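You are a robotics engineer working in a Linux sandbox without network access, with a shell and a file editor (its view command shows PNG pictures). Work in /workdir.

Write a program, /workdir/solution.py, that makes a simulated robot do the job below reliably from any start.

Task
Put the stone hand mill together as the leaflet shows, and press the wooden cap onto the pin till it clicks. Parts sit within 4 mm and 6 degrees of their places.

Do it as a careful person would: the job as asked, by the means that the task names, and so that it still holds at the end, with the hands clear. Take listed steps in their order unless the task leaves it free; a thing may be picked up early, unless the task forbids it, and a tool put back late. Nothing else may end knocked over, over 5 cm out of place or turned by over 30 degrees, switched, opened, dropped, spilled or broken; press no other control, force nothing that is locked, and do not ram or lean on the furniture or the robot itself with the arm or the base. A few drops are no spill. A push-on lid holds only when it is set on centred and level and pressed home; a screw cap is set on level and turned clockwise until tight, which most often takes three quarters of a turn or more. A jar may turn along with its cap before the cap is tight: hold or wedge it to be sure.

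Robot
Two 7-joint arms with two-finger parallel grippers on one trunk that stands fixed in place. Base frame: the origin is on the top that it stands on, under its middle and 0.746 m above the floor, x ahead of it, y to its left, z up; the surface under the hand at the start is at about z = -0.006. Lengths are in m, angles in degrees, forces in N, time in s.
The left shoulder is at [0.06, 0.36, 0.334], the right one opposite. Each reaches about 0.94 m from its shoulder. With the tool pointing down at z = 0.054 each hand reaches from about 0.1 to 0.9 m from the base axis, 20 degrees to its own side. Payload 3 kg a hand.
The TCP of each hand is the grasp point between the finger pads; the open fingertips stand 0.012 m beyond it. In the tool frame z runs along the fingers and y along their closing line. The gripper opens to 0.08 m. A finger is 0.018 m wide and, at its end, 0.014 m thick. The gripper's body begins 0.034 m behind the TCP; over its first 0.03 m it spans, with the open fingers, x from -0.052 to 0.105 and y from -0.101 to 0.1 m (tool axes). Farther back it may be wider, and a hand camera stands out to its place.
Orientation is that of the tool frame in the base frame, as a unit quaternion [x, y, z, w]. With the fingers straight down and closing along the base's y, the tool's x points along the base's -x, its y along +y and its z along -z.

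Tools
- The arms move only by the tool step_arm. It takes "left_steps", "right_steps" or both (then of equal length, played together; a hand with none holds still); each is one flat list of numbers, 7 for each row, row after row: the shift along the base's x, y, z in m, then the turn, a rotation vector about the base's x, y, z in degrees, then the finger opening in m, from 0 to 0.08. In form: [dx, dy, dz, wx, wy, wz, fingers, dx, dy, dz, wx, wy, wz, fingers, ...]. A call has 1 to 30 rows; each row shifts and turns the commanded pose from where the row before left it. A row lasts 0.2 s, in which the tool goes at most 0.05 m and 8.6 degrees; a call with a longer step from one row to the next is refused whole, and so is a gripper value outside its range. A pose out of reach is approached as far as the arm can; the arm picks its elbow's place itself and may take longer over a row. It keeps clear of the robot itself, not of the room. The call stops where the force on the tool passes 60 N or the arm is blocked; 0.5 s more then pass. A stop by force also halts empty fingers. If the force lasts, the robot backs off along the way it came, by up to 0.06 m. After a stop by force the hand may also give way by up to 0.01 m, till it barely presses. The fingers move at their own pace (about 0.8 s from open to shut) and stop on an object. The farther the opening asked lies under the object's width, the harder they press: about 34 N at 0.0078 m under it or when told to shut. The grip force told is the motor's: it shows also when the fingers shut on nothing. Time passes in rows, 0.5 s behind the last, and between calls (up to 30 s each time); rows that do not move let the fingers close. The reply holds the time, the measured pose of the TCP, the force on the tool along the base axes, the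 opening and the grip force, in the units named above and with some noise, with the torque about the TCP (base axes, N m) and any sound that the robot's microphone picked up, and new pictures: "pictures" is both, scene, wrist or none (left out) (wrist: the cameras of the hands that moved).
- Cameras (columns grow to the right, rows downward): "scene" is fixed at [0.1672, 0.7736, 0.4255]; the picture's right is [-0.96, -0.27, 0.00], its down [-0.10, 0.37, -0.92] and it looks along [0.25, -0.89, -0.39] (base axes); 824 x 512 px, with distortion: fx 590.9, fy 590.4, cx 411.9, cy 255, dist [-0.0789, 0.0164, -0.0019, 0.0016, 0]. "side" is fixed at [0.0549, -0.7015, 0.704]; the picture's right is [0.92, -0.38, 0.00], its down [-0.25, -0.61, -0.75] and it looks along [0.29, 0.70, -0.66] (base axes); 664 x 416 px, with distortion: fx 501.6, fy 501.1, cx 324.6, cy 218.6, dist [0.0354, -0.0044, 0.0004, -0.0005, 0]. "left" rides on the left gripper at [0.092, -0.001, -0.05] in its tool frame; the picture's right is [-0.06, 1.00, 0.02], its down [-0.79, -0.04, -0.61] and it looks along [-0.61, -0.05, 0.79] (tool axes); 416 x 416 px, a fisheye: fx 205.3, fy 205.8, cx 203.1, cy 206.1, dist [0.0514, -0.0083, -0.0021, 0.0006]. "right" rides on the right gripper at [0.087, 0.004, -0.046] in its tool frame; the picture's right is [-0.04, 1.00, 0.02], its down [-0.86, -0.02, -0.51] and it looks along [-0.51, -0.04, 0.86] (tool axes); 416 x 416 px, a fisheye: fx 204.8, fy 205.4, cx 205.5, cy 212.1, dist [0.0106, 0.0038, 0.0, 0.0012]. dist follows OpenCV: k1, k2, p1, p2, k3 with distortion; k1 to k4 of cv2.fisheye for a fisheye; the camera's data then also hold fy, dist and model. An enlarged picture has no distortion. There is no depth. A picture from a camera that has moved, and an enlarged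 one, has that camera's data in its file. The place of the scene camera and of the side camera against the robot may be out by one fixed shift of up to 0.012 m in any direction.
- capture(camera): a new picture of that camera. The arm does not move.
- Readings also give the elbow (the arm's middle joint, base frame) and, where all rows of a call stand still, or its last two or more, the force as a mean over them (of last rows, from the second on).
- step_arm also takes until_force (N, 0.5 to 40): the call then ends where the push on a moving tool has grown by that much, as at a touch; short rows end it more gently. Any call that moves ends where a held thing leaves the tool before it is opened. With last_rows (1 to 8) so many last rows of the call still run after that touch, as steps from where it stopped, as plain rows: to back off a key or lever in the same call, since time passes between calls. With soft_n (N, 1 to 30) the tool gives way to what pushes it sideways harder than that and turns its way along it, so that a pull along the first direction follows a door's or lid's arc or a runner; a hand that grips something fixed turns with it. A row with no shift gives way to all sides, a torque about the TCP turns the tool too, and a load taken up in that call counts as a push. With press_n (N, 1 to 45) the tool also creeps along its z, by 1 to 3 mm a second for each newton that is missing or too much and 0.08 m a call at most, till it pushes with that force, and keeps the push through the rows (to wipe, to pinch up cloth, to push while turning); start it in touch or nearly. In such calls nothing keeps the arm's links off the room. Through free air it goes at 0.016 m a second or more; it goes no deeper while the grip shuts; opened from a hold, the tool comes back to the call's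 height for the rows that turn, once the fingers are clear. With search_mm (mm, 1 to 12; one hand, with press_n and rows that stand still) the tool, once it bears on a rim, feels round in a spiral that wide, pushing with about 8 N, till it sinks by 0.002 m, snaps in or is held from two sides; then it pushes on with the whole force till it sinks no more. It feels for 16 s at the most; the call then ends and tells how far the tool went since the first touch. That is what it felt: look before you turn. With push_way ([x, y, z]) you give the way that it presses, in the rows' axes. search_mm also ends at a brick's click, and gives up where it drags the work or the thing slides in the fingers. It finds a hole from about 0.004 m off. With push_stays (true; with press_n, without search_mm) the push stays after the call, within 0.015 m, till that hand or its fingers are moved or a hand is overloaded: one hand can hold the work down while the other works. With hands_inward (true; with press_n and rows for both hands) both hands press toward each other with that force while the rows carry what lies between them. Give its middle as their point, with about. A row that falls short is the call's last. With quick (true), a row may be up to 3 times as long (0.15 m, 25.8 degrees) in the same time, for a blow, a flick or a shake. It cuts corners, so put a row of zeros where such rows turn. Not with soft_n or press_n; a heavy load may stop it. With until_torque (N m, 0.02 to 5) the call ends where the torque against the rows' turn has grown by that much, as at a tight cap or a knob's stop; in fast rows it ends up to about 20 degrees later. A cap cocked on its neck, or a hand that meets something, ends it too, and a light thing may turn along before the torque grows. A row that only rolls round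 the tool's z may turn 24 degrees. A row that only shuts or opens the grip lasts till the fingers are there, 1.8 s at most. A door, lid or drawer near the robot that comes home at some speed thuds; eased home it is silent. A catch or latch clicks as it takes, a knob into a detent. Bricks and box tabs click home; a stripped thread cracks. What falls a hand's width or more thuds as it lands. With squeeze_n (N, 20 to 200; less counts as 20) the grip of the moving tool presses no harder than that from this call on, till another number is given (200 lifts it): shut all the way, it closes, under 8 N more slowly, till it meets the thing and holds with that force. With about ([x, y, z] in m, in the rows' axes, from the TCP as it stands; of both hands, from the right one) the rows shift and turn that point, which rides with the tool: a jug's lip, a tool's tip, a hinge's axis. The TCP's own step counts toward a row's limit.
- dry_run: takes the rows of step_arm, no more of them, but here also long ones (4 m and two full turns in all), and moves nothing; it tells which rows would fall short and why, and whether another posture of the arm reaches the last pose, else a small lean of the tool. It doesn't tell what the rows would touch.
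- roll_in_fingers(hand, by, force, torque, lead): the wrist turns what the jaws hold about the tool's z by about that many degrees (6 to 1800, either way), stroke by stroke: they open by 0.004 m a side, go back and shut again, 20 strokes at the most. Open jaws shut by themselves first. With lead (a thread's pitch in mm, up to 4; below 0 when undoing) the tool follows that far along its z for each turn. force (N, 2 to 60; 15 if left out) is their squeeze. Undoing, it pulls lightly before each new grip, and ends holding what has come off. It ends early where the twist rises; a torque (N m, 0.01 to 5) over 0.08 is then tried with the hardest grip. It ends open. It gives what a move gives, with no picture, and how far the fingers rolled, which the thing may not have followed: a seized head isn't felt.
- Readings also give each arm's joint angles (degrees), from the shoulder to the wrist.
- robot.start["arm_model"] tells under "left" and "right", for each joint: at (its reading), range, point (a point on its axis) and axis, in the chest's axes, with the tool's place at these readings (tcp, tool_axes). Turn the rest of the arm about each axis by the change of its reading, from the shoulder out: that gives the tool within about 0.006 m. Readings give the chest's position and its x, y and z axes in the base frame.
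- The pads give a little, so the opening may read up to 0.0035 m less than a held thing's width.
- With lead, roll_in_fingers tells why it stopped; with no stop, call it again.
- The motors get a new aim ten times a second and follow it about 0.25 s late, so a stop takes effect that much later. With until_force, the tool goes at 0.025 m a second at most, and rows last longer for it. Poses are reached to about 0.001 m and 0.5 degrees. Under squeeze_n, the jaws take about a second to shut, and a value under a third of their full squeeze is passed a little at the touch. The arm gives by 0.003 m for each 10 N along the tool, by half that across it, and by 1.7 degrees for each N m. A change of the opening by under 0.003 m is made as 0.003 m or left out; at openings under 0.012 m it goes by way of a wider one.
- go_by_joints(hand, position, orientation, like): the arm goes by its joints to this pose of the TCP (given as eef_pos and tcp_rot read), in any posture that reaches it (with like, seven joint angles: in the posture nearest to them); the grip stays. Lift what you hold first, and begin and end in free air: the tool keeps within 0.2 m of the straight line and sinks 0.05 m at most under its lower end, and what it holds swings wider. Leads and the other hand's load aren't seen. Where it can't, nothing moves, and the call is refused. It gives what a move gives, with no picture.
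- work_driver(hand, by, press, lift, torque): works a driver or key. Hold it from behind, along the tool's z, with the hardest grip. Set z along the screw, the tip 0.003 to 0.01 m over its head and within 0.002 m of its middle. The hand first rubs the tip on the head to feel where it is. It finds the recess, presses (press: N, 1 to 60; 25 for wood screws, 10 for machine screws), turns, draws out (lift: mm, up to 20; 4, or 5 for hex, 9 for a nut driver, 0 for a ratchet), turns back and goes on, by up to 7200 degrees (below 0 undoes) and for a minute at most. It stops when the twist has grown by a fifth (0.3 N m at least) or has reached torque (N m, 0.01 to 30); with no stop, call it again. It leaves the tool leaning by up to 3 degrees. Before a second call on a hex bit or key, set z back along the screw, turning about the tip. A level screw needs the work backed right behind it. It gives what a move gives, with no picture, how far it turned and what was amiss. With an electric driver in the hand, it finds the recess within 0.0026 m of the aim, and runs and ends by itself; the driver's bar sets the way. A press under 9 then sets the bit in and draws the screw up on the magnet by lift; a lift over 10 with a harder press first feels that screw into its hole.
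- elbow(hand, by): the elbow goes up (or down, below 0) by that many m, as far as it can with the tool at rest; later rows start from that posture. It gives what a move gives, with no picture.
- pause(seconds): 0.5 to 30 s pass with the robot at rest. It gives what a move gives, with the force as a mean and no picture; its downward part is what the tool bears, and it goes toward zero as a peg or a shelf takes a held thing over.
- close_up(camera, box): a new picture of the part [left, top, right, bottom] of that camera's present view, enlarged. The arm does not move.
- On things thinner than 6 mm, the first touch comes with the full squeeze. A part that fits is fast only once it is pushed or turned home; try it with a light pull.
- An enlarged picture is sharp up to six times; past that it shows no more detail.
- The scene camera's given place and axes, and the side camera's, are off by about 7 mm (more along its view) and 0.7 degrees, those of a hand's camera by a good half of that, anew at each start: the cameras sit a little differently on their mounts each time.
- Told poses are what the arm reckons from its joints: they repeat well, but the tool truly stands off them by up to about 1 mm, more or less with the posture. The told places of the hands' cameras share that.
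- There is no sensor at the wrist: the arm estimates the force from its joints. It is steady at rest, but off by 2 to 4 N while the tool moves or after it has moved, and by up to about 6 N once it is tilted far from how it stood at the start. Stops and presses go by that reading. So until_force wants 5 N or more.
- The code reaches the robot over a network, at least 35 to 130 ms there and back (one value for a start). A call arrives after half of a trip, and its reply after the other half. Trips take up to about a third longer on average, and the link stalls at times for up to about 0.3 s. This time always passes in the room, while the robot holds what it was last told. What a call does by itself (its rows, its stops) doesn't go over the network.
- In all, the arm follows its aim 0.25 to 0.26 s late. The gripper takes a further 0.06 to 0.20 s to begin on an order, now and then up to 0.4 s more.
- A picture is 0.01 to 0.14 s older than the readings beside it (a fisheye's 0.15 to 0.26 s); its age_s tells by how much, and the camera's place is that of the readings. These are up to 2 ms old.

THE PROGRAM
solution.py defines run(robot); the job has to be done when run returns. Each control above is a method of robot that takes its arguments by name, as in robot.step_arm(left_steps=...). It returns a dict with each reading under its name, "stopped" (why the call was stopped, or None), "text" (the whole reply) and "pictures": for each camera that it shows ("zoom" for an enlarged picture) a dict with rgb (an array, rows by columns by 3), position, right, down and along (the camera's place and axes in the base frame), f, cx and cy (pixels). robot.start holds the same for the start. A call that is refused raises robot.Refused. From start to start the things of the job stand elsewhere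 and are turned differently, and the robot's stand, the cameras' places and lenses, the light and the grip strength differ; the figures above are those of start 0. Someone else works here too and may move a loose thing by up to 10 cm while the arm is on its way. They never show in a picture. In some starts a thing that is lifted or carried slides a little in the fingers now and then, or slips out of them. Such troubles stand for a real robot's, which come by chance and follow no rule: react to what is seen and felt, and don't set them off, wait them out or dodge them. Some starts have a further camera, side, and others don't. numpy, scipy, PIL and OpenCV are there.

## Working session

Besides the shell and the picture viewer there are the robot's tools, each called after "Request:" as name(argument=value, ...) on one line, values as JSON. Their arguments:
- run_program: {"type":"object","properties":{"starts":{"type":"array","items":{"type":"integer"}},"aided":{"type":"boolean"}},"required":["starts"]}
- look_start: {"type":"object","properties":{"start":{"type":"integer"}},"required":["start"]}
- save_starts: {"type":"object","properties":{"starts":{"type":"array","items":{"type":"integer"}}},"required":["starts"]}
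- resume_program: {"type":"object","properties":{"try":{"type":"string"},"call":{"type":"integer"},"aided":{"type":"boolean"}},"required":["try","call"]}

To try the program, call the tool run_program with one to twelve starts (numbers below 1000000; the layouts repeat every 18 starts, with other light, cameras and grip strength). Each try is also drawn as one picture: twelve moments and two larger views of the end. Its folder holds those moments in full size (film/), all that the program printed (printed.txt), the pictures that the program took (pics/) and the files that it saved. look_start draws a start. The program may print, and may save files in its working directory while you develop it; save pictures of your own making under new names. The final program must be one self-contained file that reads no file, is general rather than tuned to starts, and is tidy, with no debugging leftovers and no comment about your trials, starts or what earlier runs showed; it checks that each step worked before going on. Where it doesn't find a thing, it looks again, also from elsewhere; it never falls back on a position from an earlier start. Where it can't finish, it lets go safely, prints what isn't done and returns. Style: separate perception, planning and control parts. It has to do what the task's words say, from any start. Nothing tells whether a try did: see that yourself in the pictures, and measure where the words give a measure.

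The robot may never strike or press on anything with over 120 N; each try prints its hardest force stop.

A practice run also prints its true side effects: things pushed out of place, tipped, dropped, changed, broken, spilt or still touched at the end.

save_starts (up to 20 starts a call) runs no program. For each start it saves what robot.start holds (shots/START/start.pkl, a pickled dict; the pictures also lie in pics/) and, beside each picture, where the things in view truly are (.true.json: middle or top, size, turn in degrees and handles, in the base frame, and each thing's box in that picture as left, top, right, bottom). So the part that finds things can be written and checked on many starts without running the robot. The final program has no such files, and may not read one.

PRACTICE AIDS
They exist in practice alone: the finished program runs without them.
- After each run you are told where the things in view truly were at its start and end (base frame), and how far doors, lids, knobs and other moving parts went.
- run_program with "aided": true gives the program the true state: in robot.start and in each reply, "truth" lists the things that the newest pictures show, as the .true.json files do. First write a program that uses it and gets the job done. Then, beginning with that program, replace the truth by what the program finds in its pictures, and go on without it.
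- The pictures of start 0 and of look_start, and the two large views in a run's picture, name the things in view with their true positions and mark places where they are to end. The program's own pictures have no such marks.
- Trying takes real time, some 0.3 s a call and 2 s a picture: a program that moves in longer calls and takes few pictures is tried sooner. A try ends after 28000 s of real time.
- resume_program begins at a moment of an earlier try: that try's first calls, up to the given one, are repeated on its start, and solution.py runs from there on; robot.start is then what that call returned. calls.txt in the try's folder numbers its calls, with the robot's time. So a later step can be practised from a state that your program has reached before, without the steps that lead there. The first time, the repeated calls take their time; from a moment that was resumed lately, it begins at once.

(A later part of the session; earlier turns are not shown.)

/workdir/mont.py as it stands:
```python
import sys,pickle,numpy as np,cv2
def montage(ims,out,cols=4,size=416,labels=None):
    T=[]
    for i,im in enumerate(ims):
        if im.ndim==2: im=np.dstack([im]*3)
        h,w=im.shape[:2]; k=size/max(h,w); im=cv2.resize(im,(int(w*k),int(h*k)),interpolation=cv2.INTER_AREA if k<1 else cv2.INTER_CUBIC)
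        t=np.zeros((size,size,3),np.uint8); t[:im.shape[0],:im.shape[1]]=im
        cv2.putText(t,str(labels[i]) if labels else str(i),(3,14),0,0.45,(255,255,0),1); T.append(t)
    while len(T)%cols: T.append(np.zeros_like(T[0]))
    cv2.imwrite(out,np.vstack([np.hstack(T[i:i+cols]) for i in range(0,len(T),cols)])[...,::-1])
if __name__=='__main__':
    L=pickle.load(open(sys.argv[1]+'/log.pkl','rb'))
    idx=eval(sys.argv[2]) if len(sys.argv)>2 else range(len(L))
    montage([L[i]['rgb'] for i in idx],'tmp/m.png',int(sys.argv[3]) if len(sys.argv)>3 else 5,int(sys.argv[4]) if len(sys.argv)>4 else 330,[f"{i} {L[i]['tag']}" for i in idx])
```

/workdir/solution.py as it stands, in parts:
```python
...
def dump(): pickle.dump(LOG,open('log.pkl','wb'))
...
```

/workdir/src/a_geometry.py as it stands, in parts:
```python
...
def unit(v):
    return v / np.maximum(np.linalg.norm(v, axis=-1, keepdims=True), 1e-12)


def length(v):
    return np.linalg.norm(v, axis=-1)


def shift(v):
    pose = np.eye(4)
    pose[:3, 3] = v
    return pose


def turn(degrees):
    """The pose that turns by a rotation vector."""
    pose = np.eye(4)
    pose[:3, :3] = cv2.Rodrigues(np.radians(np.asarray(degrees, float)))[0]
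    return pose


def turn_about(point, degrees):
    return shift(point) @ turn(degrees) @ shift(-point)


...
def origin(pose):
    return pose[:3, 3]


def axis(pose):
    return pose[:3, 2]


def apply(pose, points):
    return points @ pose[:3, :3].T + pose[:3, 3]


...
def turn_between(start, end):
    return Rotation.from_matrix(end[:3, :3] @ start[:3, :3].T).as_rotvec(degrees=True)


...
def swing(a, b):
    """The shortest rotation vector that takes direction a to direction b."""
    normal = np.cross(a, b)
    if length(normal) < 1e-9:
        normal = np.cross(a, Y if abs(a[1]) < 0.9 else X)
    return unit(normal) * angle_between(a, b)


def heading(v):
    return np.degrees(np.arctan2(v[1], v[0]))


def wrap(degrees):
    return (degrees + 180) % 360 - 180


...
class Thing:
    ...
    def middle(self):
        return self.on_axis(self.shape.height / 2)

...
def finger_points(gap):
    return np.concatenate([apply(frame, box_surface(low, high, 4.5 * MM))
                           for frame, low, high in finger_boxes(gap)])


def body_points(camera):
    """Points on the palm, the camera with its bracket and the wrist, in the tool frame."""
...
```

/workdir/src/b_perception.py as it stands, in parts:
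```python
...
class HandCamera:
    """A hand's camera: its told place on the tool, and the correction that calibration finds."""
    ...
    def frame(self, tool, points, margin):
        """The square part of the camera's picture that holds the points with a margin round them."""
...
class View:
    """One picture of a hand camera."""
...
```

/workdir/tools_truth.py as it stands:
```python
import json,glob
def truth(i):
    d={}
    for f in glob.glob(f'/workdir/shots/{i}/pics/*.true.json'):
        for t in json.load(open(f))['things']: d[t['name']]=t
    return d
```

View /workdir/start0/pics/000_scene.png

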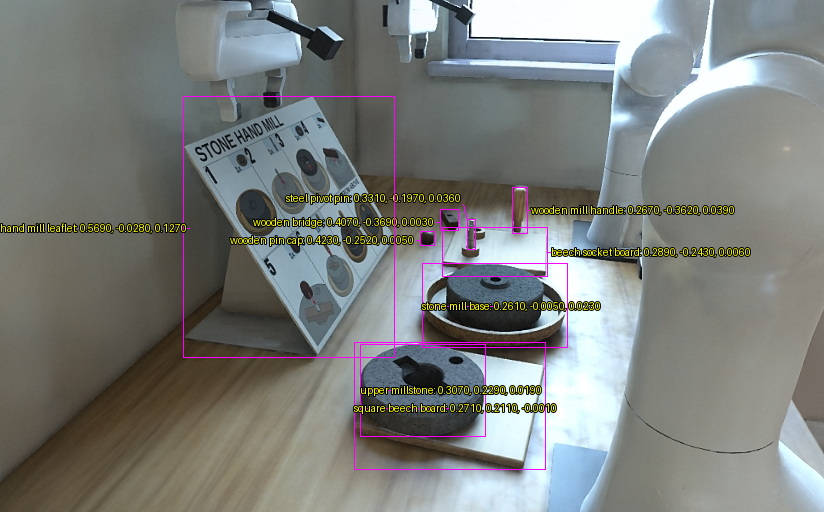

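View /workdir/start0/pics/000_side.png

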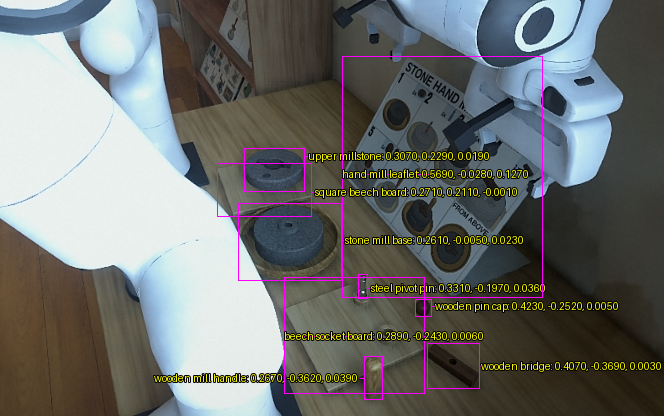

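```bash
cd /workdir && python3 exp/t1.py && python3 -c "
from tools_truth import truth
import json
for i in (0,5,10):
    for k,v in truth(i).items(): print(i,json.dumps(v))
"; cat exp/e4.py; cat exp/e5.py
```

```text
0.0449516501948227 0.03449877240079276 0.46493983268737793
base o=[261.   -5.3  -5.7] mid=[261.   -5.3  22.8] yaw=0.1 tilt=0.0 s=1.0010 score=0.49 1.0209100246429443
stone o=[306.5 229.    4.9] mid=[306.5 229.   19.7] yaw=143.1 tilt=0.0 s=1.0070 score=0.78
cap o=[ 423.3 -251.6   -7.4] mid=[ 423.3 -251.6    3.4] yaw=-1.6 tilt=0.0 s=1.0000 score=0.95
handle o=[ 266.1 -362.3   -7.5] mid=[ 266.1 -362.3   37.7] yaw=-0.0 tilt=0.0 s=1.0000 score=0.66
bridge o=[ 406.8 -368.6   -6.6] mid=[ 406.8 -368.6    2.2] yaw=-65.1 tilt=0.0 s=1.0000 score=0.81
pin o=[ 331.5 -197.5  102.8] mid=[ 331.5 -197.5  135. ] yaw=0.0 tilt=0.0 s=1.0000 score=0.68 [ 0.33020472 -0.1972521   0.15261325]
0 {"name": "stone mill base", "centre": [0.261, -0.005, 0.023], "size": [0.206, 0.206, 0.057], "yaw": -85.0, "tilt": 0, "foot_top_z": [-0.006, 0.051], "box": [8, -37, 167, 70]}
0 {"name": "steel pivot pin", "centre": [0.331, -0.197, 0.036], "size": [0.014, 0.014, 0.064], "yaw": 139.0, "tilt": 0, "foot_top_z": [0.004, 0.068], "box": [-11, 40, 25, 72]}
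0 {"name": "upper millstone", "centre": [0.307, 0.229, 0.019], "size": [0.136, 0.136, 0.029], "yaw": 143.0, "tilt": 0, "foot_top_z": [0.005, 0.034], "box": [209, -39, 333, 43]}
0 {"name": "wooden bridge", "centre": [0.407, -0.369, 0.003], "size": [0.082, 0.02, 0.018], "yaw": -65.0, "tilt": 0, "foot_top_z": [-0.006, 0.012], "box": [-25, 93, -2, 128]}
0 {"name": "wooden mill handle", "centre": [0.267, -0.362, 0.039], "size": [0.026, 0.026, 0.09], "yaw": 145.0, "tilt": 0, "foot_top_z": [-0.006, 0.085]}
0 {"name": "wooden pin cap", "centre": [0.423, -0.252, 0.005], "size": [0.026, 0.026, 0.022], "yaw": -35.0, "tilt": 0, "foot_top_z": [-0.006, 0.016], "box": [5, 95, 23, 113]}
0 {"name": "hand mill leaflet", "centre": [0.569, -0.028, 0.127], "size": [0.42, 0.193, 0.265], "yaw": -86.0, "tilt": 0, "foot_top_z": [-0.006, 0.26], "box": [-16, 80, 253, 305]}
0 {"name": "beech socket board", "centre": [0.289, -0.243, 0.006], "size": [0.177, 0.177, 0.024], "yaw": -87.0, "tilt": 0, "foot_top_z": [-0.006, 0.018], "box": [-28, -19, 81, 107]}
0 {"name": "square beech board", "centre": [0.271, 0.211, -0.001], "size": [0.179, 0.179, 0.01], "yaw": -92.0, "tilt": 0, "foot_top_z": [-0.006, 0.005], "box": [173, -38, 305, 30]}
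5 {"name": "stone mill base", "centre": [0.276, 0.0, 0.028], "size": [0.224, 0.224, 0.062], "yaw": -98.0, "tilt": 0, "foot_top_z": [-0.003, 0.059], "box": [45, -23, 192, 90]}
5 {"name": "steel pivot pin", "centre": [0.331, -0.194, 0.043], "size": [0.015, 0.015, 0.07], "yaw": 146.0, "tilt": 0, "foot_top_z": [0.008, 0.077], "box": [30, 50, 61, 76]}
5 {"name": "upper millstone", "centre": [0.249, 0.266, 0.024], "size": [0.148, 0.148, 0.032], "yaw": 150.0, "tilt": 0, "foot_top_z": [0.008, 0.04], "box": [233, -22, 353, 57]}
5 {"name": "wooden bridge", "centre": [0.407, -0.352, 0.008], "size": [0.089, 0.021, 0.019], "yaw": -93.0, "tilt": 90, "foot_top_z": [-0.003, 0.018], "box": [10, 94, 37, 114]}
5 {"name": "wooden mill handle", "centre": [0.42, -0.226, 0.046], "size": [0.029, 0.029, 0.098], "yaw": 100.0, "tilt": 0, "foot_top_z": [-0.003, 0.095], "box": [22, 89, 60, 116]}
5 {"name": "wooden pin cap", "centre": [0.345, -0.364, 0.009], "size": [0.028, 0.028, 0.023], "yaw": -66.0, "tilt": 0, "foot_top_z": [-0.003, 0.02], "box": [10, 74, 27, 94]}
5 {"name": "hand mill leaflet", "centre": [0.53, 0.037, 0.13], "size": [0.42, 0.193, 0.265], "yaw": -83.0, "tilt": 0, "foot_top_z": [-0.003, 0.262], "box": [16, 79, 290, 248]}
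5 {"name": "square beech board", "centre": [0.264, 0.28, 0.002], "size": [0.177, 0.177, 0.011], "yaw": -69.0, "tilt": 0, "foot_top_z": [-0.003, 0.008], "box": [223, -23, 366, 87]}
10 {"name": "stone mill base", "centre": [0.312, -0.088, 0.026], "size": [0.216, 0.216, 0.06], "yaw": -93.0, "tilt": 0, "foot_top_z": [-0.004, 0.056], "box": [-6, -20, 124, 83]}
10 {"name": "steel pivot pin", "centre": [0.363, -0.265, 0.04], "size": [0.014, 0.014, 0.067], "yaw": 126.0, "tilt": 0, "foot_top_z": [0.007, 0.074], "box": [3, 49, 10, 59]}
10 {"name": "upper millstone", "centre": [0.358, 0.152, 0.021], "size": [0.143, 0.143, 0.031], "yaw": -26.0, "tilt": 0, "foot_top_z": [0.006, 0.037], "box": [131, -30, 237, 33]}
10 {"name": "wooden bridge", "centre": [0.316, -0.463, 0.006], "size": [0.085, 0.021, 0.018], "yaw": -32.0, "tilt": 0, "foot_top_z": [-0.004, 0.015]}
10 {"name": "wooden mill handle", "centre": [0.177, -0.259, 0.009], "size": [0.028, 0.028, 0.095], "yaw": 81.0, "tilt": 86, "foot_top_z": [-0.013, 0.03]}
10 {"name": "wooden pin cap", "centre": [0.387, -0.323, 0.018], "size": [0.027, 0.027, 0.023], "yaw": -103.0, "tilt": 0, "foot_top_z": [0.007, 0.029], "box": [-5, 68, 2, 79]}
10 {"name": "hand mill leaflet", "centre": [0.603, -0.1, 0.129], "size": [0.42, 0.193, 0.265], "yaw": -100.0, "tilt": 0, "foot_top_z": [-0.004, 0.262], "box": [-26, 63, 183, 251]}
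10 {"name": "beech socket board", "centre": [0.313, -0.307, 0.009], "size": [0.185, 0.185, 0.025], "yaw": -95.0, "tilt": 0, "foot_top_z": [-0.004, 0.021], "box": [-7, 2, 57, 85]}
def run(robot):
    CAMS.update(robot.start['pictures'])
    T=things(robot.start)
    L=Arm(robot,'left')
    s=T['base']['size'][0]/0.206
    st=np.array(T['millstone']['centre']); st[2]=T['millstone']['foot_top_z'][1]; yaw=T['millstone']['yaw']
    L.move(L.p+[-0.1,0,0.03])
    a=max((yaw,yaw+180),key=lambda a:np.linalg.norm((st+rz(a)@[0.055,0,0])[:2]-[0.06,0.36]))
    d=rz(a)@[1,0,0]; g=(a-90+110)%180-110; rm=0.0552*s
    L.grip=0.038
    L.move(st+d*rm+[0,0,0.15],rz(g)@DOWN); L.move(st+d*rm+[0,0,0.016]); L.move(st+d*rm+[0,0,0.015],rz(g)@DOWN)
    L.move(st+d*rm+[0,0,-0.003],step=0.001,until_force=6); print('depth',round(st[2]-L.p[2]+0.012,4),'s',round(s,3),L.r['stopped'][:70])
    L.move(L.p+[0,0,0.0005])
    L.fingers(0); p0=L.p.copy()
    L.move(L.p+[0,0,0.03],step=0.005); print('lift',L.f,L.m,L.gap,L.gf,L.r['stopped'])
    def st_(): t=tr(robot,'millstone'); print(np.round(t['centre']-(L.p-p0)-T['millstone']['centre'],3),t['tilt'],end=' ')
    st_(); robot.pause(seconds=15); st_()
    L.move(L.p+[0.03,-0.03,0.06],step=0.02); L.move(p0+[0,0,0.02],step=0.02); st_()
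    L.move(p0,step=0.002); L.fingers(0.038); L.move(L.p+[0,0,0.04])
def run(robot):
    CAMS.update(robot.start['pictures'])
    T=things(robot.start)
    L=Arm(robot,'left'); R=Arm(robot,'right')
    s=T['base']['size'][0]/0.206
    L.move([0.4,0.4,0.33]); R.move([0.35,-0.2,0.33])
    base=np.array(T['base']['centre']); base[2]=T['base']['foot_top_z'][1]
    R.grip=0.04
    for i in range(2):
        t=things(robot.capture(camera='right'))['pin']; pin=np.array(t['centre']); top=t['foot_top_z'][1]
        R.move([pin[0],pin[1],top+0.03],DOWN)
    R.move([pin[0],pin[1],top-0.012],step=0.02); R.fingers(0)
    R.move(R.p+[0,0,0.10],step=0.02); R.move(base+[0,0,0.062*s]); R.move(base+[0,0,0.058*s])
    R.move(base+[0,0,0.01],step=0.0016,until_force=8); print(tr(robot,'pin'))
    R.fingers(0.04); R.move(R.p+[0,0,0.08]); R.move([0.35,-0.3,0.3])
    def rep(tag):
        t=things(robot.capture(camera='scene')); print(' ',tag,*[(n,t[n]['centre'],t[n]['tilt']) for n in ('base','millstone','pin') if n in t],L.f,L.gap); return t
    t=rep('start')
    for pitch,dz in ((0,0.002),(35,0.002),(0,-0.001)):
        st=np.array(t['millstone']['centre']); st[2]=t['millstone']['foot_top_z'][1]; yaw=t['millstone']['yaw']
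        base=np.array(t['base']['centre']); base[2]=t['base']['foot_top_z'][1]
        a=max((yaw+90,yaw-90),key=lambda a:np.linalg.norm((st+rz(a)@[0.055,0,0])[:2]-[0.06,0.36]))
        d=rz(a)@[1,0,0]; g=(a-90+110)%180-110; rm=0.0443*s; Rg=rz(g)@ry(pitch)@DOWN
        off=d*rm+[0,0,dz]-Rg[:,2]*[1,1,0]*0.0035
        L.grip=0.06*s
        L.move(st+off+[0,0,0.1],Rg); L.move(st+off+[0,0,0.016],Rg)
        if st[2]>0.05: L.fingers(0.0473*s+0.004); L.move(st+off+d*0.001,step=0.001,until_force=10)
        else: L.move(st+off,step=0.002,until_force=8)
        L.fingers(0); print('variant',pitch,dz); rep('closed')
        L.move([L.p[0],L.p[1],0.14],step=0.01)
        tgt=base+off+[0,0,0.0235*s]
        L.move([*(tgt+d*0.004)[:2],0.14],Rg,step=0.02); L.move(tgt+d*0.004+[0,0,0.008],Rg,step=0.005); rep('above')
        L.move(tgt+d*0.0008,step=0.001); rep('set')
        L.grip=L.gap+0.0035; L.move(L.p+d*0.001,hold=3); rep('open')
        L.move(L.p+[0,0,0.06],step=0.005); t=rep('up')
```

```bash
cd /workdir && python3 -c "
import pickle,numpy as np
for i in (0,17):
    S=pickle.load(open(f'shots/{i}/start.pkl','rb'))
    print([k for k in S]); print(S['arm_model']['right']); print(S['chest position'] if 'chest position' in S else None)
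print({k:(v if k!='rgb' else v.shape) for k,v in S['pictures']['left'].items()})
for i in range(18):
    S=pickle.load(open(f'shots/{i}/start.pkl','rb')); print(i,S['left_eef_pos'],S['right_eef_pos'],S['left_tcp_rot'],list(S['pictures']))
"
```

```text
['stopped', 'text', 'clock', 'left_eef_pos', 'left_tcp_rot', 'left_wrist_force', 'left_moment', 'left_finger_gap', 'left_gripper_force', 'left_joint angles', 'left_elbow', 'right_eef_pos', 'right_tcp_rot', 'right_wrist_force', 'right_moment', 'right_finger_gap', 'right_gripper_force', 'right_joint angles', 'right_elbow', 'chest position', 'chest axes', 'pictures', 'arm_model']
{'at': [2.55, -23.25, 3.92, 142.75, 1.75, 60.5, 5.28], 'range': [[-164.0, 164.0], [-99.0, 99.0], [-164.0, 164.0], [6.0, 174.0], [-164.0, 164.0], [-33.0, 179.0], [-209.0, 119.0]], 'point': [[0.06, -0.36, 0.0], [0.06, -0.36, 0.0], [-0.0646, -0.3655, 0.2904], [0.0107, -0.3565, 0.3229], [0.3836, -0.3195, 0.2053], [0.3836, -0.3195, 0.2053], [0.4712, -0.3115, 0.0982]], 'axis': [[0.0, 0.0, 1.0], [-0.0444, 0.999, 0.0], [-0.3943, -0.0175, 0.9188], [-0.1071, 0.9939, -0.027], [0.8664, 0.08, -0.493], [-0.0922, 0.9957, -0.0005], [-0.0006, -0.0005, -1.0]], 'slides': [False, False, False, False, False, False, False], 'tcp': [0.4711, -0.3115, -0.0018], 'tool_axes': [[-1.0, -0.0002, 0.0006], [-0.0002, 1.0, -0.0005], [-0.0006, -0.0005, -1.0]]}
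[0.0001, 0.0, 0.3338]
['stopped', 'text', 'clock', 'left_eef_pos', 'left_tcp_rot', 'left_wrist_force', 'left_moment', 'left_finger_gap', 'left_gripper_force', 'left_joint angles', 'left_elbow', 'right_eef_pos', 'right_tcp_rot', 'right_wrist_force', 'right_moment', 'right_finger_gap', 'right_gripper_force', 'right_joint angles', 'right_elbow', 'chest position', 'chest axes', 'pictures', 'arm_model']
{'at': [-27.49, -28.6, 0.72, 149.0, 0.44, 59.66, -27.17], 'range': [[-164.0, 164.0], [-99.0, 99.0], [-164.0, 164.0], [6.0, 174.0], [-164.0, 164.0], [-33.0, 179.0], [-209.0, 119.0]], 'point': [[0.06, -0.36, 0.0], [0.06, -0.36, 0.0], [-0.0742, -0.2902, 0.2775], [-0.0095, -0.3227, 0.317], [0.3229, -0.4918, 0.1938], [0.3229, -0.4918, 0.1938], [0.4012, -0.5318, 0.0867]], 'axis': [[0.0, 0.0, 1.0], [0.4616, 0.8871, 0.0], [-0.4247, 0.221, 0.878], [0.4518, 0.8921, -0.006], [0.7681, -0.3924, -0.5061], [0.4552, 0.8904, 0.0006], [-0.0007, 0.0011, -1.0]], 'slides': [False, False, False, False, False, False, False], 'tcp': [0.4011, -0.5317, -0.0133], 'tool_axes': [[-1.0, -0.0016, 0.0007], [-0.0016, 1.0, 0.0011], [-0.0007, 0.0011, -1.0]]}
[0.0001, -0.0002, 0.334]
{'position': array([ 0.5011, -0.1122,  0.3254]), 'right': array([0.0311, 0.9989, 0.037 ]), 'down': array([ 0.8697, -0.0452,  0.4915]), 'along': array([ 0.4925,  0.0169, -0.8701]), 'f': 207.6, 'cx': 197.7, 'cy': 213.7, 'fy': 208.2, 'dist': array([-0.0189,  0.0039,  0.0016,  0.0012]), 'model': 'fisheye', 'age_s': 0.196, 'rgb': (416, 416, 3)}
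0 [0.5315, 0.1521, 0.3081] [0.4709, -0.3115, 0.3321] [0.0, 1.0, 0.0, 0.0] ['scene', 'right', 'left', 'side']
1 [0.5241, 0.3358, 0.3479] [0.5435, -0.0965, 0.2879] [0.0, 1.0, -0.001, 0.0] ['scene', 'right', 'left', 'side']
2 [0.466, 0.2471, 0.2908] [0.6272, -0.1875, 0.2668] [-0.001, 1.0, 0.001, -0.001] ['scene', 'right', 'left', 'side']
3 [0.582, 0.3139, 0.2652] [0.5686, -0.1523, 0.328] [0.0, 1.0, 0.0, 0.0] ['scene', 'right', 'left', 'side']
4 [0.5166, 0.3683, 0.3079] [0.4851, -0.0031, 0.3403] [0.0, 1.0, 0.0, 0.0] ['scene', 'right', 'left', 'side']
5 [0.5006, 0.1838, 0.3506] [0.6355, -0.2184, 0.295] [0.001, 1.0, 0.0, 0.001] ['scene', 'right', 'left', 'side']
6 [0.6321, 0.1832, 0.3425] [0.5866, -0.2174, 0.3128] [0.0, 1.0, 0.0, 0.0] ['scene', 'right', 'left', 'side']
7 [0.5673, 0.3142, 0.3277] [0.6117, -0.147, 0.2761] [0.0, 1.0, 0.0, 0.0] ['scene', 'right', 'left', 'side']
8 [0.5455, 0.2137, 0.2741] [0.4805, -0.2998, 0.3023] [0.0, 1.0, 0.0, 0.0] ['scene', 'right', 'left', 'side']
9 [0.5453, 0.223, 0.2988] [0.5525, -0.1733, 0.314] [0.0, 1.0, 0.0, 0.0] ['scene', 'right', 'left', 'side']
10 [0.6516, 0.1541, 0.3487] [0.4719, -0.3068, 0.3591] [0.0, 1.0, 0.0, 0.0] ['scene', 'right', 'left', 'side']
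11 [0.5448, 0.2628, 0.3476] [0.5461, -0.2291, 0.3051] [0.0, 1.0, 0.0, -0.001] ['scene', 'right', 'left', 'side']
12 [0.5517, 0.3151, 0.2975] [0.4818, -0.1912, 0.2545] [0.0, 1.0, 0.0, 0.0] ['scene', 'right', 'left', 'side']
13 [0.5206, 0.191, 0.2618] [0.5434, -0.2625, 0.2999] [0.0, 1.0, 0.0, 0.0] ['scene', 'right', 'left', 'side']
14 [0.5281, 0.3581, 0.2449] [0.6058, -0.2082, 0.3144] [0.001, 1.0, 0.0, -0.001] ['scene', 'right', 'left', 'side']
15 [0.6117, 0.2918, 0.3112] [0.5546, -0.2473, 0.2934] [0.0, 1.0, 0.0, 0.001] ['scene', 'right', 'left', 'side']
16 [0.5695, 0.3353, 0.2952] [0.5069, -0.1243, 0.3487] [0.0, 1.0, 0.0, 0.001] ['scene', 'right', 'left', 'side']
17 [0.5885, -0.1091, 0.273] [0.4009, -0.5319, 0.3205] [0.0, 1.0, 0.0, 0.0] ['scene', 'right', 'left', 'side']
```

```bash
cd /workdir && cat > src/d_planning.py <<'EOF'
# ======================================================================================
# Planning
# ======================================================================================

WRIST_LENGTH, WRIST_OFFSET = 0.207, 0.088
COLUMN_RADIUS = 0.08
TRAVEL_HEIGHT = 0.125


class Limb:
    """What an arm can reach and what room its hand takes up.

    A posture tells a tool pose round the shoulder: the wrist's bearing and distance, the
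    tool's height, its lean (two angles) and its twist."""

    def __init__(self, shoulder, camera):
        self.shoulder, self.camera = shoulder, camera
        self.middle_twist = -45 * np.sign(shoulder[1])
        self.body = body_points(origin(camera.told_mount))

    def bearing(self, point):
        return heading(point - self.shoulder)

    def posture(self, tool):
        wrist = origin(tool) - WRIST_LENGTH * axis(tool) - self.shoulder
        ahead = turn(-heading(wrist) * Z) @ tool
        lean = swing(-Z, axis(ahead))
        twist = self.middle_twist + wrap(heading(-(turn(-lean) @ ahead)[:3, 0]) - self.middle_twist)
        return np.array([heading(wrist), length(wrist[:2]), tool[2, 3], lean[0], lean[1], twist])

    def tool(self, posture):
        bearing, distance, height, roll, pitch, twist = posture
        pose = turn(bearing * Z) @ turn([roll, pitch, 0]) @ turn(twist * Z) @ FINGERS_DOWN
        place = self.shoulder + apply(turn(bearing * Z), distance * X) + WRIST_LENGTH * axis(pose)
        return shift([place[0], place[1], height]) @ pose

    def ease(self, tool):
        """How far a pose lies inside the arm's reach, in metres; below zero it lies outside."""
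        _, distance, height, roll, pitch, twist = self.posture(tool)
        lean = turn([roll, pitch, 0])
        wrist = distance * X + (height - self.shoulder[2]) * Z + apply(lean, WRIST_LENGTH * Z - WRIST_OFFSET * X)
        return min(length(wrist) - 0.18, 0.68 - length(wrist), wrist[0] - 0.15,
                   (155 - abs(twist - self.middle_twist)) * 2 * MM)

    def points(self, gap):
        return np.concatenate([self.body, finger_points(round(gap, 3))])

    def between(self, start, end):
        """Poses that lead round the shoulder from start to end, a short step apart."""
        a, b = self.posture(start), self.posture(end)
        count = int(np.ceil(max(np.abs((b - a) / [4, 0.02, 0.02, 6, 6, 8]).max(), 1)))
        return [self.tool(a + (b - a) * (i + 1) / count) for i in range(count)]

    def aim(self, target, distance, yaw, pitch=0, roll=0, rise=0.25):
        """The tool pose whose camera has the target at this distance, rise above the picture's middle."""
        pose = turn((self.bearing(target) + yaw) * Z) @ turn(pitch * Y) @ turn(roll * X) @ FINGERS_DOWN
        seen = apply(pose @ self.camera.mount, unit(np.array([0, -rise, 1])) * distance)
        return shift(target - seen) @ pose
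EOF
cat > src/e_control.py <<'EOF'
# ======================================================================================
# Control
# ======================================================================================

ROW_TIME = 0.2
MOST_ROWS = 30
FREE_SPEED, CARRY_SPEED, NEAR_SPEED, TOUCH_SPEED = 0.2, 0.12, 0.04, 0.008


class Trouble(Exception):
    """Something did not go as planned."""


def paced(path, speed):
    """Poses along the path, one for each row, that start and end gently."""
    turn_speed = min(38, 320 * speed)
    legs = [max(length(origin(b) - origin(a)) / speed, length(turn_between(a, b)) / turn_speed, 1e-6)
            for a, b in zip(path, path[1:])]
    times = np.cumsum([0, *legs])
    ramp = int(np.ceil(speed / NEAR_SPEED))
    count = int(np.ceil(times[-1] / ROW_TIME)) + ramp - 1
    steps = np.minimum(np.minimum(np.arange(count), np.arange(count)[::-1]) + 1, ramp)
    poses = []
    for place in np.interp(np.cumsum(steps) / steps.sum() * times[-1], times, np.arange(len(path))):
        i = min(int(place), len(path) - 2)
        a, b, part = path[i], path[i + 1], place - i
        poses.append(shift(part * (origin(b) - origin(a))) @ turn_about(origin(a), part * turn_between(a, b)) @ a)
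    return poses


class Arm:
    """One arm with its gripper and camera."""

    def __init__(self, robot, side):
        self.robot, self.side = robot, side
        self.read(robot.start)
        self.opening = self.gap
        self.camera = HandCamera(robot.capture(camera=side)["pictures"][side], self.pose)
        shoulder = np.add(robot.start["chest position"], robot.start["arm_model"][side]["point"][0])
        self.limb = Limb(shoulder, self.camera)

    def read(self, reply):
        self.pose = shift(reply[f"{self.side}_eef_pos"])
        self.pose[:3, :3] = Rotation.from_quat(reply[f"{self.side}_tcp_rot"]).as_matrix()
        self.gap = reply[f"{self.side}_finger_gap"]
        self.force = np.array(reply[f"{self.side}_wrist_force"])
        self.reply = reply

    def rows(self, poses):
        return [[*(origin(b) - origin(a)), *turn_between(a, b), self.opening]
                for a, b in zip([self.pose, *poses], poses)]

    def steps(self, rows):
        return {f"{self.side}_steps": [float(value) for row in rows for value in row]}

    def can_follow(self, path):
        poses = path[::-1][::len(path) // MOST_ROWS + 1][::-1]
        try:
            return "fall short" not in self.robot.dry_run(**self.steps(self.rows(poses)))["text"]
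        except self.robot.Refused:
            return False

    def follow(self, path, speed, **options):
        """Go along the path. Tells whether the arm came to its end without being stopped."""
        poses = paced([self.pose, *path], speed)
        rows = self.rows(poses + poses[-1:])
        for first in range(0, len(rows), MOST_ROWS):
            self.read(self.robot.step_arm(**self.steps(rows[first:first + MOST_ROWS]), **options))
            if self.reply["stopped"]:
                return False
        return True

    def look(self, points=None, margin=0.01):
        """The camera's whole picture, or an enlarged one of the points."""
        if points is None:
            picture = self.robot.capture(camera=self.side)["pictures"][self.side]
        else:
            box = self.camera.frame(self.pose, points, margin)
            picture = self.robot.close_up(camera=self.side, box=box)["pictures"]["zoom"]
        return View(picture, self.camera, self.gap)
EOF
cat > exp/hook.py <<'EOF'


# ---- dev hook ----
import pickle as _pickle, traceback as _tb, time as _time
_LOG = []
TAG = ['']
_vi = View.__init__
def _init(self, picture, camera, gap):
    _vi(self, picture, camera, gap)
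    self.index = len(_LOG)
    _LOG.append(dict(picture, gap=gap, cam=camera, tag=TAG[0] or '/'.join(f.name for f in _tb.extract_stack()[-5:-2])))
View.__init__ = _init
_run = run
def run(robot):
    t0 = _time.process_time()
    try:
        _run(robot)
    finally:
        for z in _LOG:
            c = z.pop('cam'); z['told_mount'] = c.told_mount; z['correction'] = c.correction
            z['lens'] = {k: v for k, v in c.lens.items() if k != 'rgb'}
        _pickle.dump(_LOG, open('log.pkl', 'wb'))
        print('pictures', len(_LOG), 'cpu', round(_time.process_time() - t0))
EOF
cat > exp/e6.py <<'EOF'


def go(arm, pose):
    arm.follow(arm.limb.between(arm.pose, pose), FREE_SPEED)
    e = length(origin(arm.pose) - origin(pose))
    if e > 0.002 or arm.reply['stopped']: print('off', arm.side, TAG[0], round(e, 4), arm.reply['stopped'], arm.reply['text'][-150:])
def overhead(arm, x, y, z, pitch):
    pose = turn(pitch * Y) @ FINGERS_DOWN
    return shift(np.array([x, y, z]) - origin(pose @ arm.camera.mount)) @ pose
def run(robot):
    T = {t['name'].split()[-1]: t for t in robot.start['truth']}
    L, R = Arm(robot, 'left'), Arm(robot, 'right')
    park = lambda a: go(a, shift([0.48, 0.40 * np.sign(a.limb.shoulder[1]), 0.55]) @ FINGERS_DOWN)
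    for a in (L, R):
        a.follow([shift((0.42 - a.pose[2, 3]) * Z) @ a.pose], FREE_SPEED)
    base = np.array(T['base']['centre']); base[2] = T['base']['foot_top_z'][1] - 0.006
    for a, b, sg in ((L, R, 1), (R, L, -1)):
        park(b)
        TAG[0] = a.side + ' over'
        for y in (0.2, 0.0):
            go(a, overhead(a, 0.3, sg * y, 0.42, 20)); a.look()
        TAG[0] = a.side + ' cal'
        for yaw, pitch, roll, dist in [(0,0,0,0.25),(-50,0,0,0.17),(-25,20,0,0.17),(0,-15,20,0.19),(25,-15,-20,0.19),(50,0,0,0.17)]:
            p = a.limb.aim(base, dist, yaw, pitch, roll)
            if a.limb.ease(p) < 0 or not a.can_follow(a.limb.between(a.pose, p)):
                print('skip', a.side, yaw, pitch, round(a.limb.ease(p), 3), a.can_follow(a.limb.between(a.pose, p))); continue
            go(a, p); a.look(base[None], 0.075)
            if dist > 0.2 or pitch > 0 or roll > 0: TAG[0] = a.side + ' wide'; a.look(base[None] - 0.02 * Z, 0.115); TAG[0] = a.side + ' cal'
        TAG[0] = a.side + ' survey'
        for x, y in ((0.23, 0.1), (0.34, 0.1), (0.34, 0.26), (0.23, 0.26), (0.23, 0.42), (0.34, 0.42)):
            go(a, overhead(a, x, sg * y, 0.29, 22)); a.look()
    print('clock', R.reply['clock'])
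EOF
cat > build.sh <<'EOF'
#!/bin/bash
# build.sh            -> final solution.py
# build.sh dev [x.py] -> with logging hook (and an experiment's run())
cd /workdir
python3 - "$@" <<'PY'
import sys,glob
parts=[open(f).read().strip('\n') for f in sorted(glob.glob('src/*.py'))]
s='\n\n\n'.join(parts)+'\n'
if len(sys.argv)>1:
    for f in sys.argv[2:]: s+=open(f).read()
    s+=open('exp/hook.py').read()
open('solution.py','w').write(s)
compile(s,'solution.py','exec')
print(s.count('\n'),'lines')
PY
EOF
chmod +x build.sh && ./build.sh dev exp/e6.py
```

```text
872 lines
```

Request:
run_program(starts=[13,17], aided=true)

```text
start 13: the program ran to its end; ended at 90 s after 78 calls; force stops 0; side effects: none; picture: runs/009_start13/film.png
truly, at the start (base frame, m): stone mill base middle [0.264, 0.031, 0.02], turned -106.0 degrees; steel pivot pin middle [0.308, -0.198, 0.033], turned 146.0 degrees; upper millstone middle [0.344, 0.256, 0.016], turned -105.0 degrees; wooden bridge middle [0.378, -0.175, 0.005], turned 65.0 degrees; wooden mill handle middle [0.352, -0.286, 0.036], turned -1.0 degrees; wooden pin cap middle [0.131, -0.239, 0.003], turned 106.0 degrees; hand mill leaflet middle [0.573, 0.026, 0.125], turned -96.0 degrees; square beech board middle [0.313, 0.255, -0.003], turned -95.0 degrees; beech socket board middle [0.257, -0.232, 0.004], turned -101.0 degrees
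truly, at the end (base frame, m): stone mill base middle [0.264, 0.031, 0.02], turned -106.0 degrees; steel pivot pin middle [0.308, -0.198, 0.033], turned 146.0 degrees; upper millstone middle [0.344, 0.256, 0.016], turned -105.0 degrees; wooden bridge middle [0.378, -0.175, 0.005], turned 65.0 degrees; wooden mill handle middle [0.352, -0.286, 0.036], turned -1.0 degrees; wooden pin cap middle [0.131, -0.239, 0.003], turned 106.0 degrees; beech socket board middle [0.257, -0.232, 0.004], turned -101.0 degrees
skip left 25 -15 -0.02 True
clock 90.3
pictures 33 cpu 0

start 17: the program ran to its end; ended at 83 s after 71 calls; force stops 0; side effects: none; picture: runs/009_start17/film.png
truly, at the start (base frame, m): stone mill base middle [0.28, -0.225, 0.024], turned -115.0 degrees; steel pivot pin middle [0.309, -0.447, 0.037], turned -67.0 degrees; upper millstone middle [0.265, -0.006, 0.02], turned -155.0 degrees; wooden bridge middle [0.131, -0.567, 0.004], turned 137.0 degrees; wooden mill handle middle [0.374, -0.412, 0.041], turned -32.0 degrees; wooden pin cap middle [0.271, -0.552, 0.016], turned -45.0 degrees; hand mill leaflet middle [0.558, -0.29, 0.127], turned -90.0 degrees; beech socket board middle [0.268, -0.496, 0.007], turned -86.0 degrees; square beech board middle [0.285, -0.004, 0.0], turned -97.0 degrees
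truly, at the end (base frame, m): stone mill base middle [0.28, -0.225, 0.024], turned -115.0 degrees; steel pivot pin middle [0.309, -0.447, 0.037], turned -67.0 degrees; upper millstone middle [0.265, -0.006, 0.02], turned -155.0 degrees; wooden bridge middle [0.131, -0.567, 0.004], turned 137.0 degrees; wooden mill handle middle [0.374, -0.412, 0.041], turned -32.0 degrees; wooden pin cap middle [0.271, -0.552, 0.016], turned -45.0 degrees; hand mill leaflet middle [0.558, -0.29, 0.127], turned -90.0 degrees; beech socket board middle [0.268, -0.496, 0.007], turned -86.0 degrees
skip left -25 20 -0.065 False
skip left 0 -15 0.192 False
off left left survey 0.0569 stopped in row 6 (left hand): the arm was blocked (hand on something outside); the commanded pose is now the measured one so far: 55 N
stops so far: 1
stopped in row 6 (left hand): the arm was blocked (hand on something outside); the commanded pose is now the measured one
skip right 0 -15 0.002 False
skip right 25 -15 -0.109 False
clock 83.0
pictures 27 cpu 0
```

View /workdir/runs/009_start17/film.png

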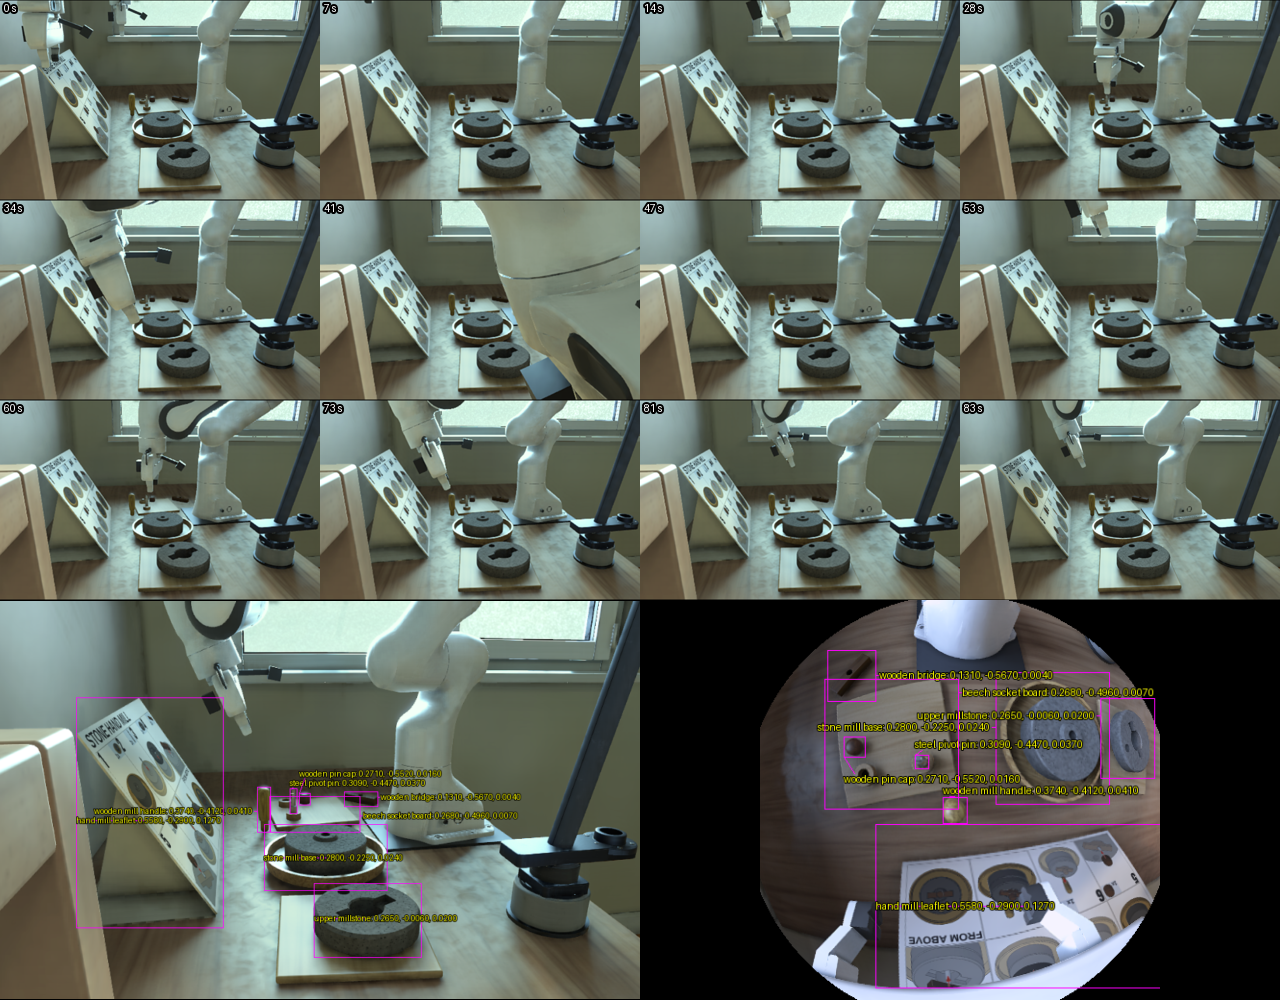

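```bash
cd /workdir && wc -l src/* && python3 mont.py runs/009_start17 "range(27)" 7 270
```

```text
  357 src/a_geometry.py
  320 src/b_perception.py
   58 src/d_planning.py
   80 src/e_control.py
  815 total
```

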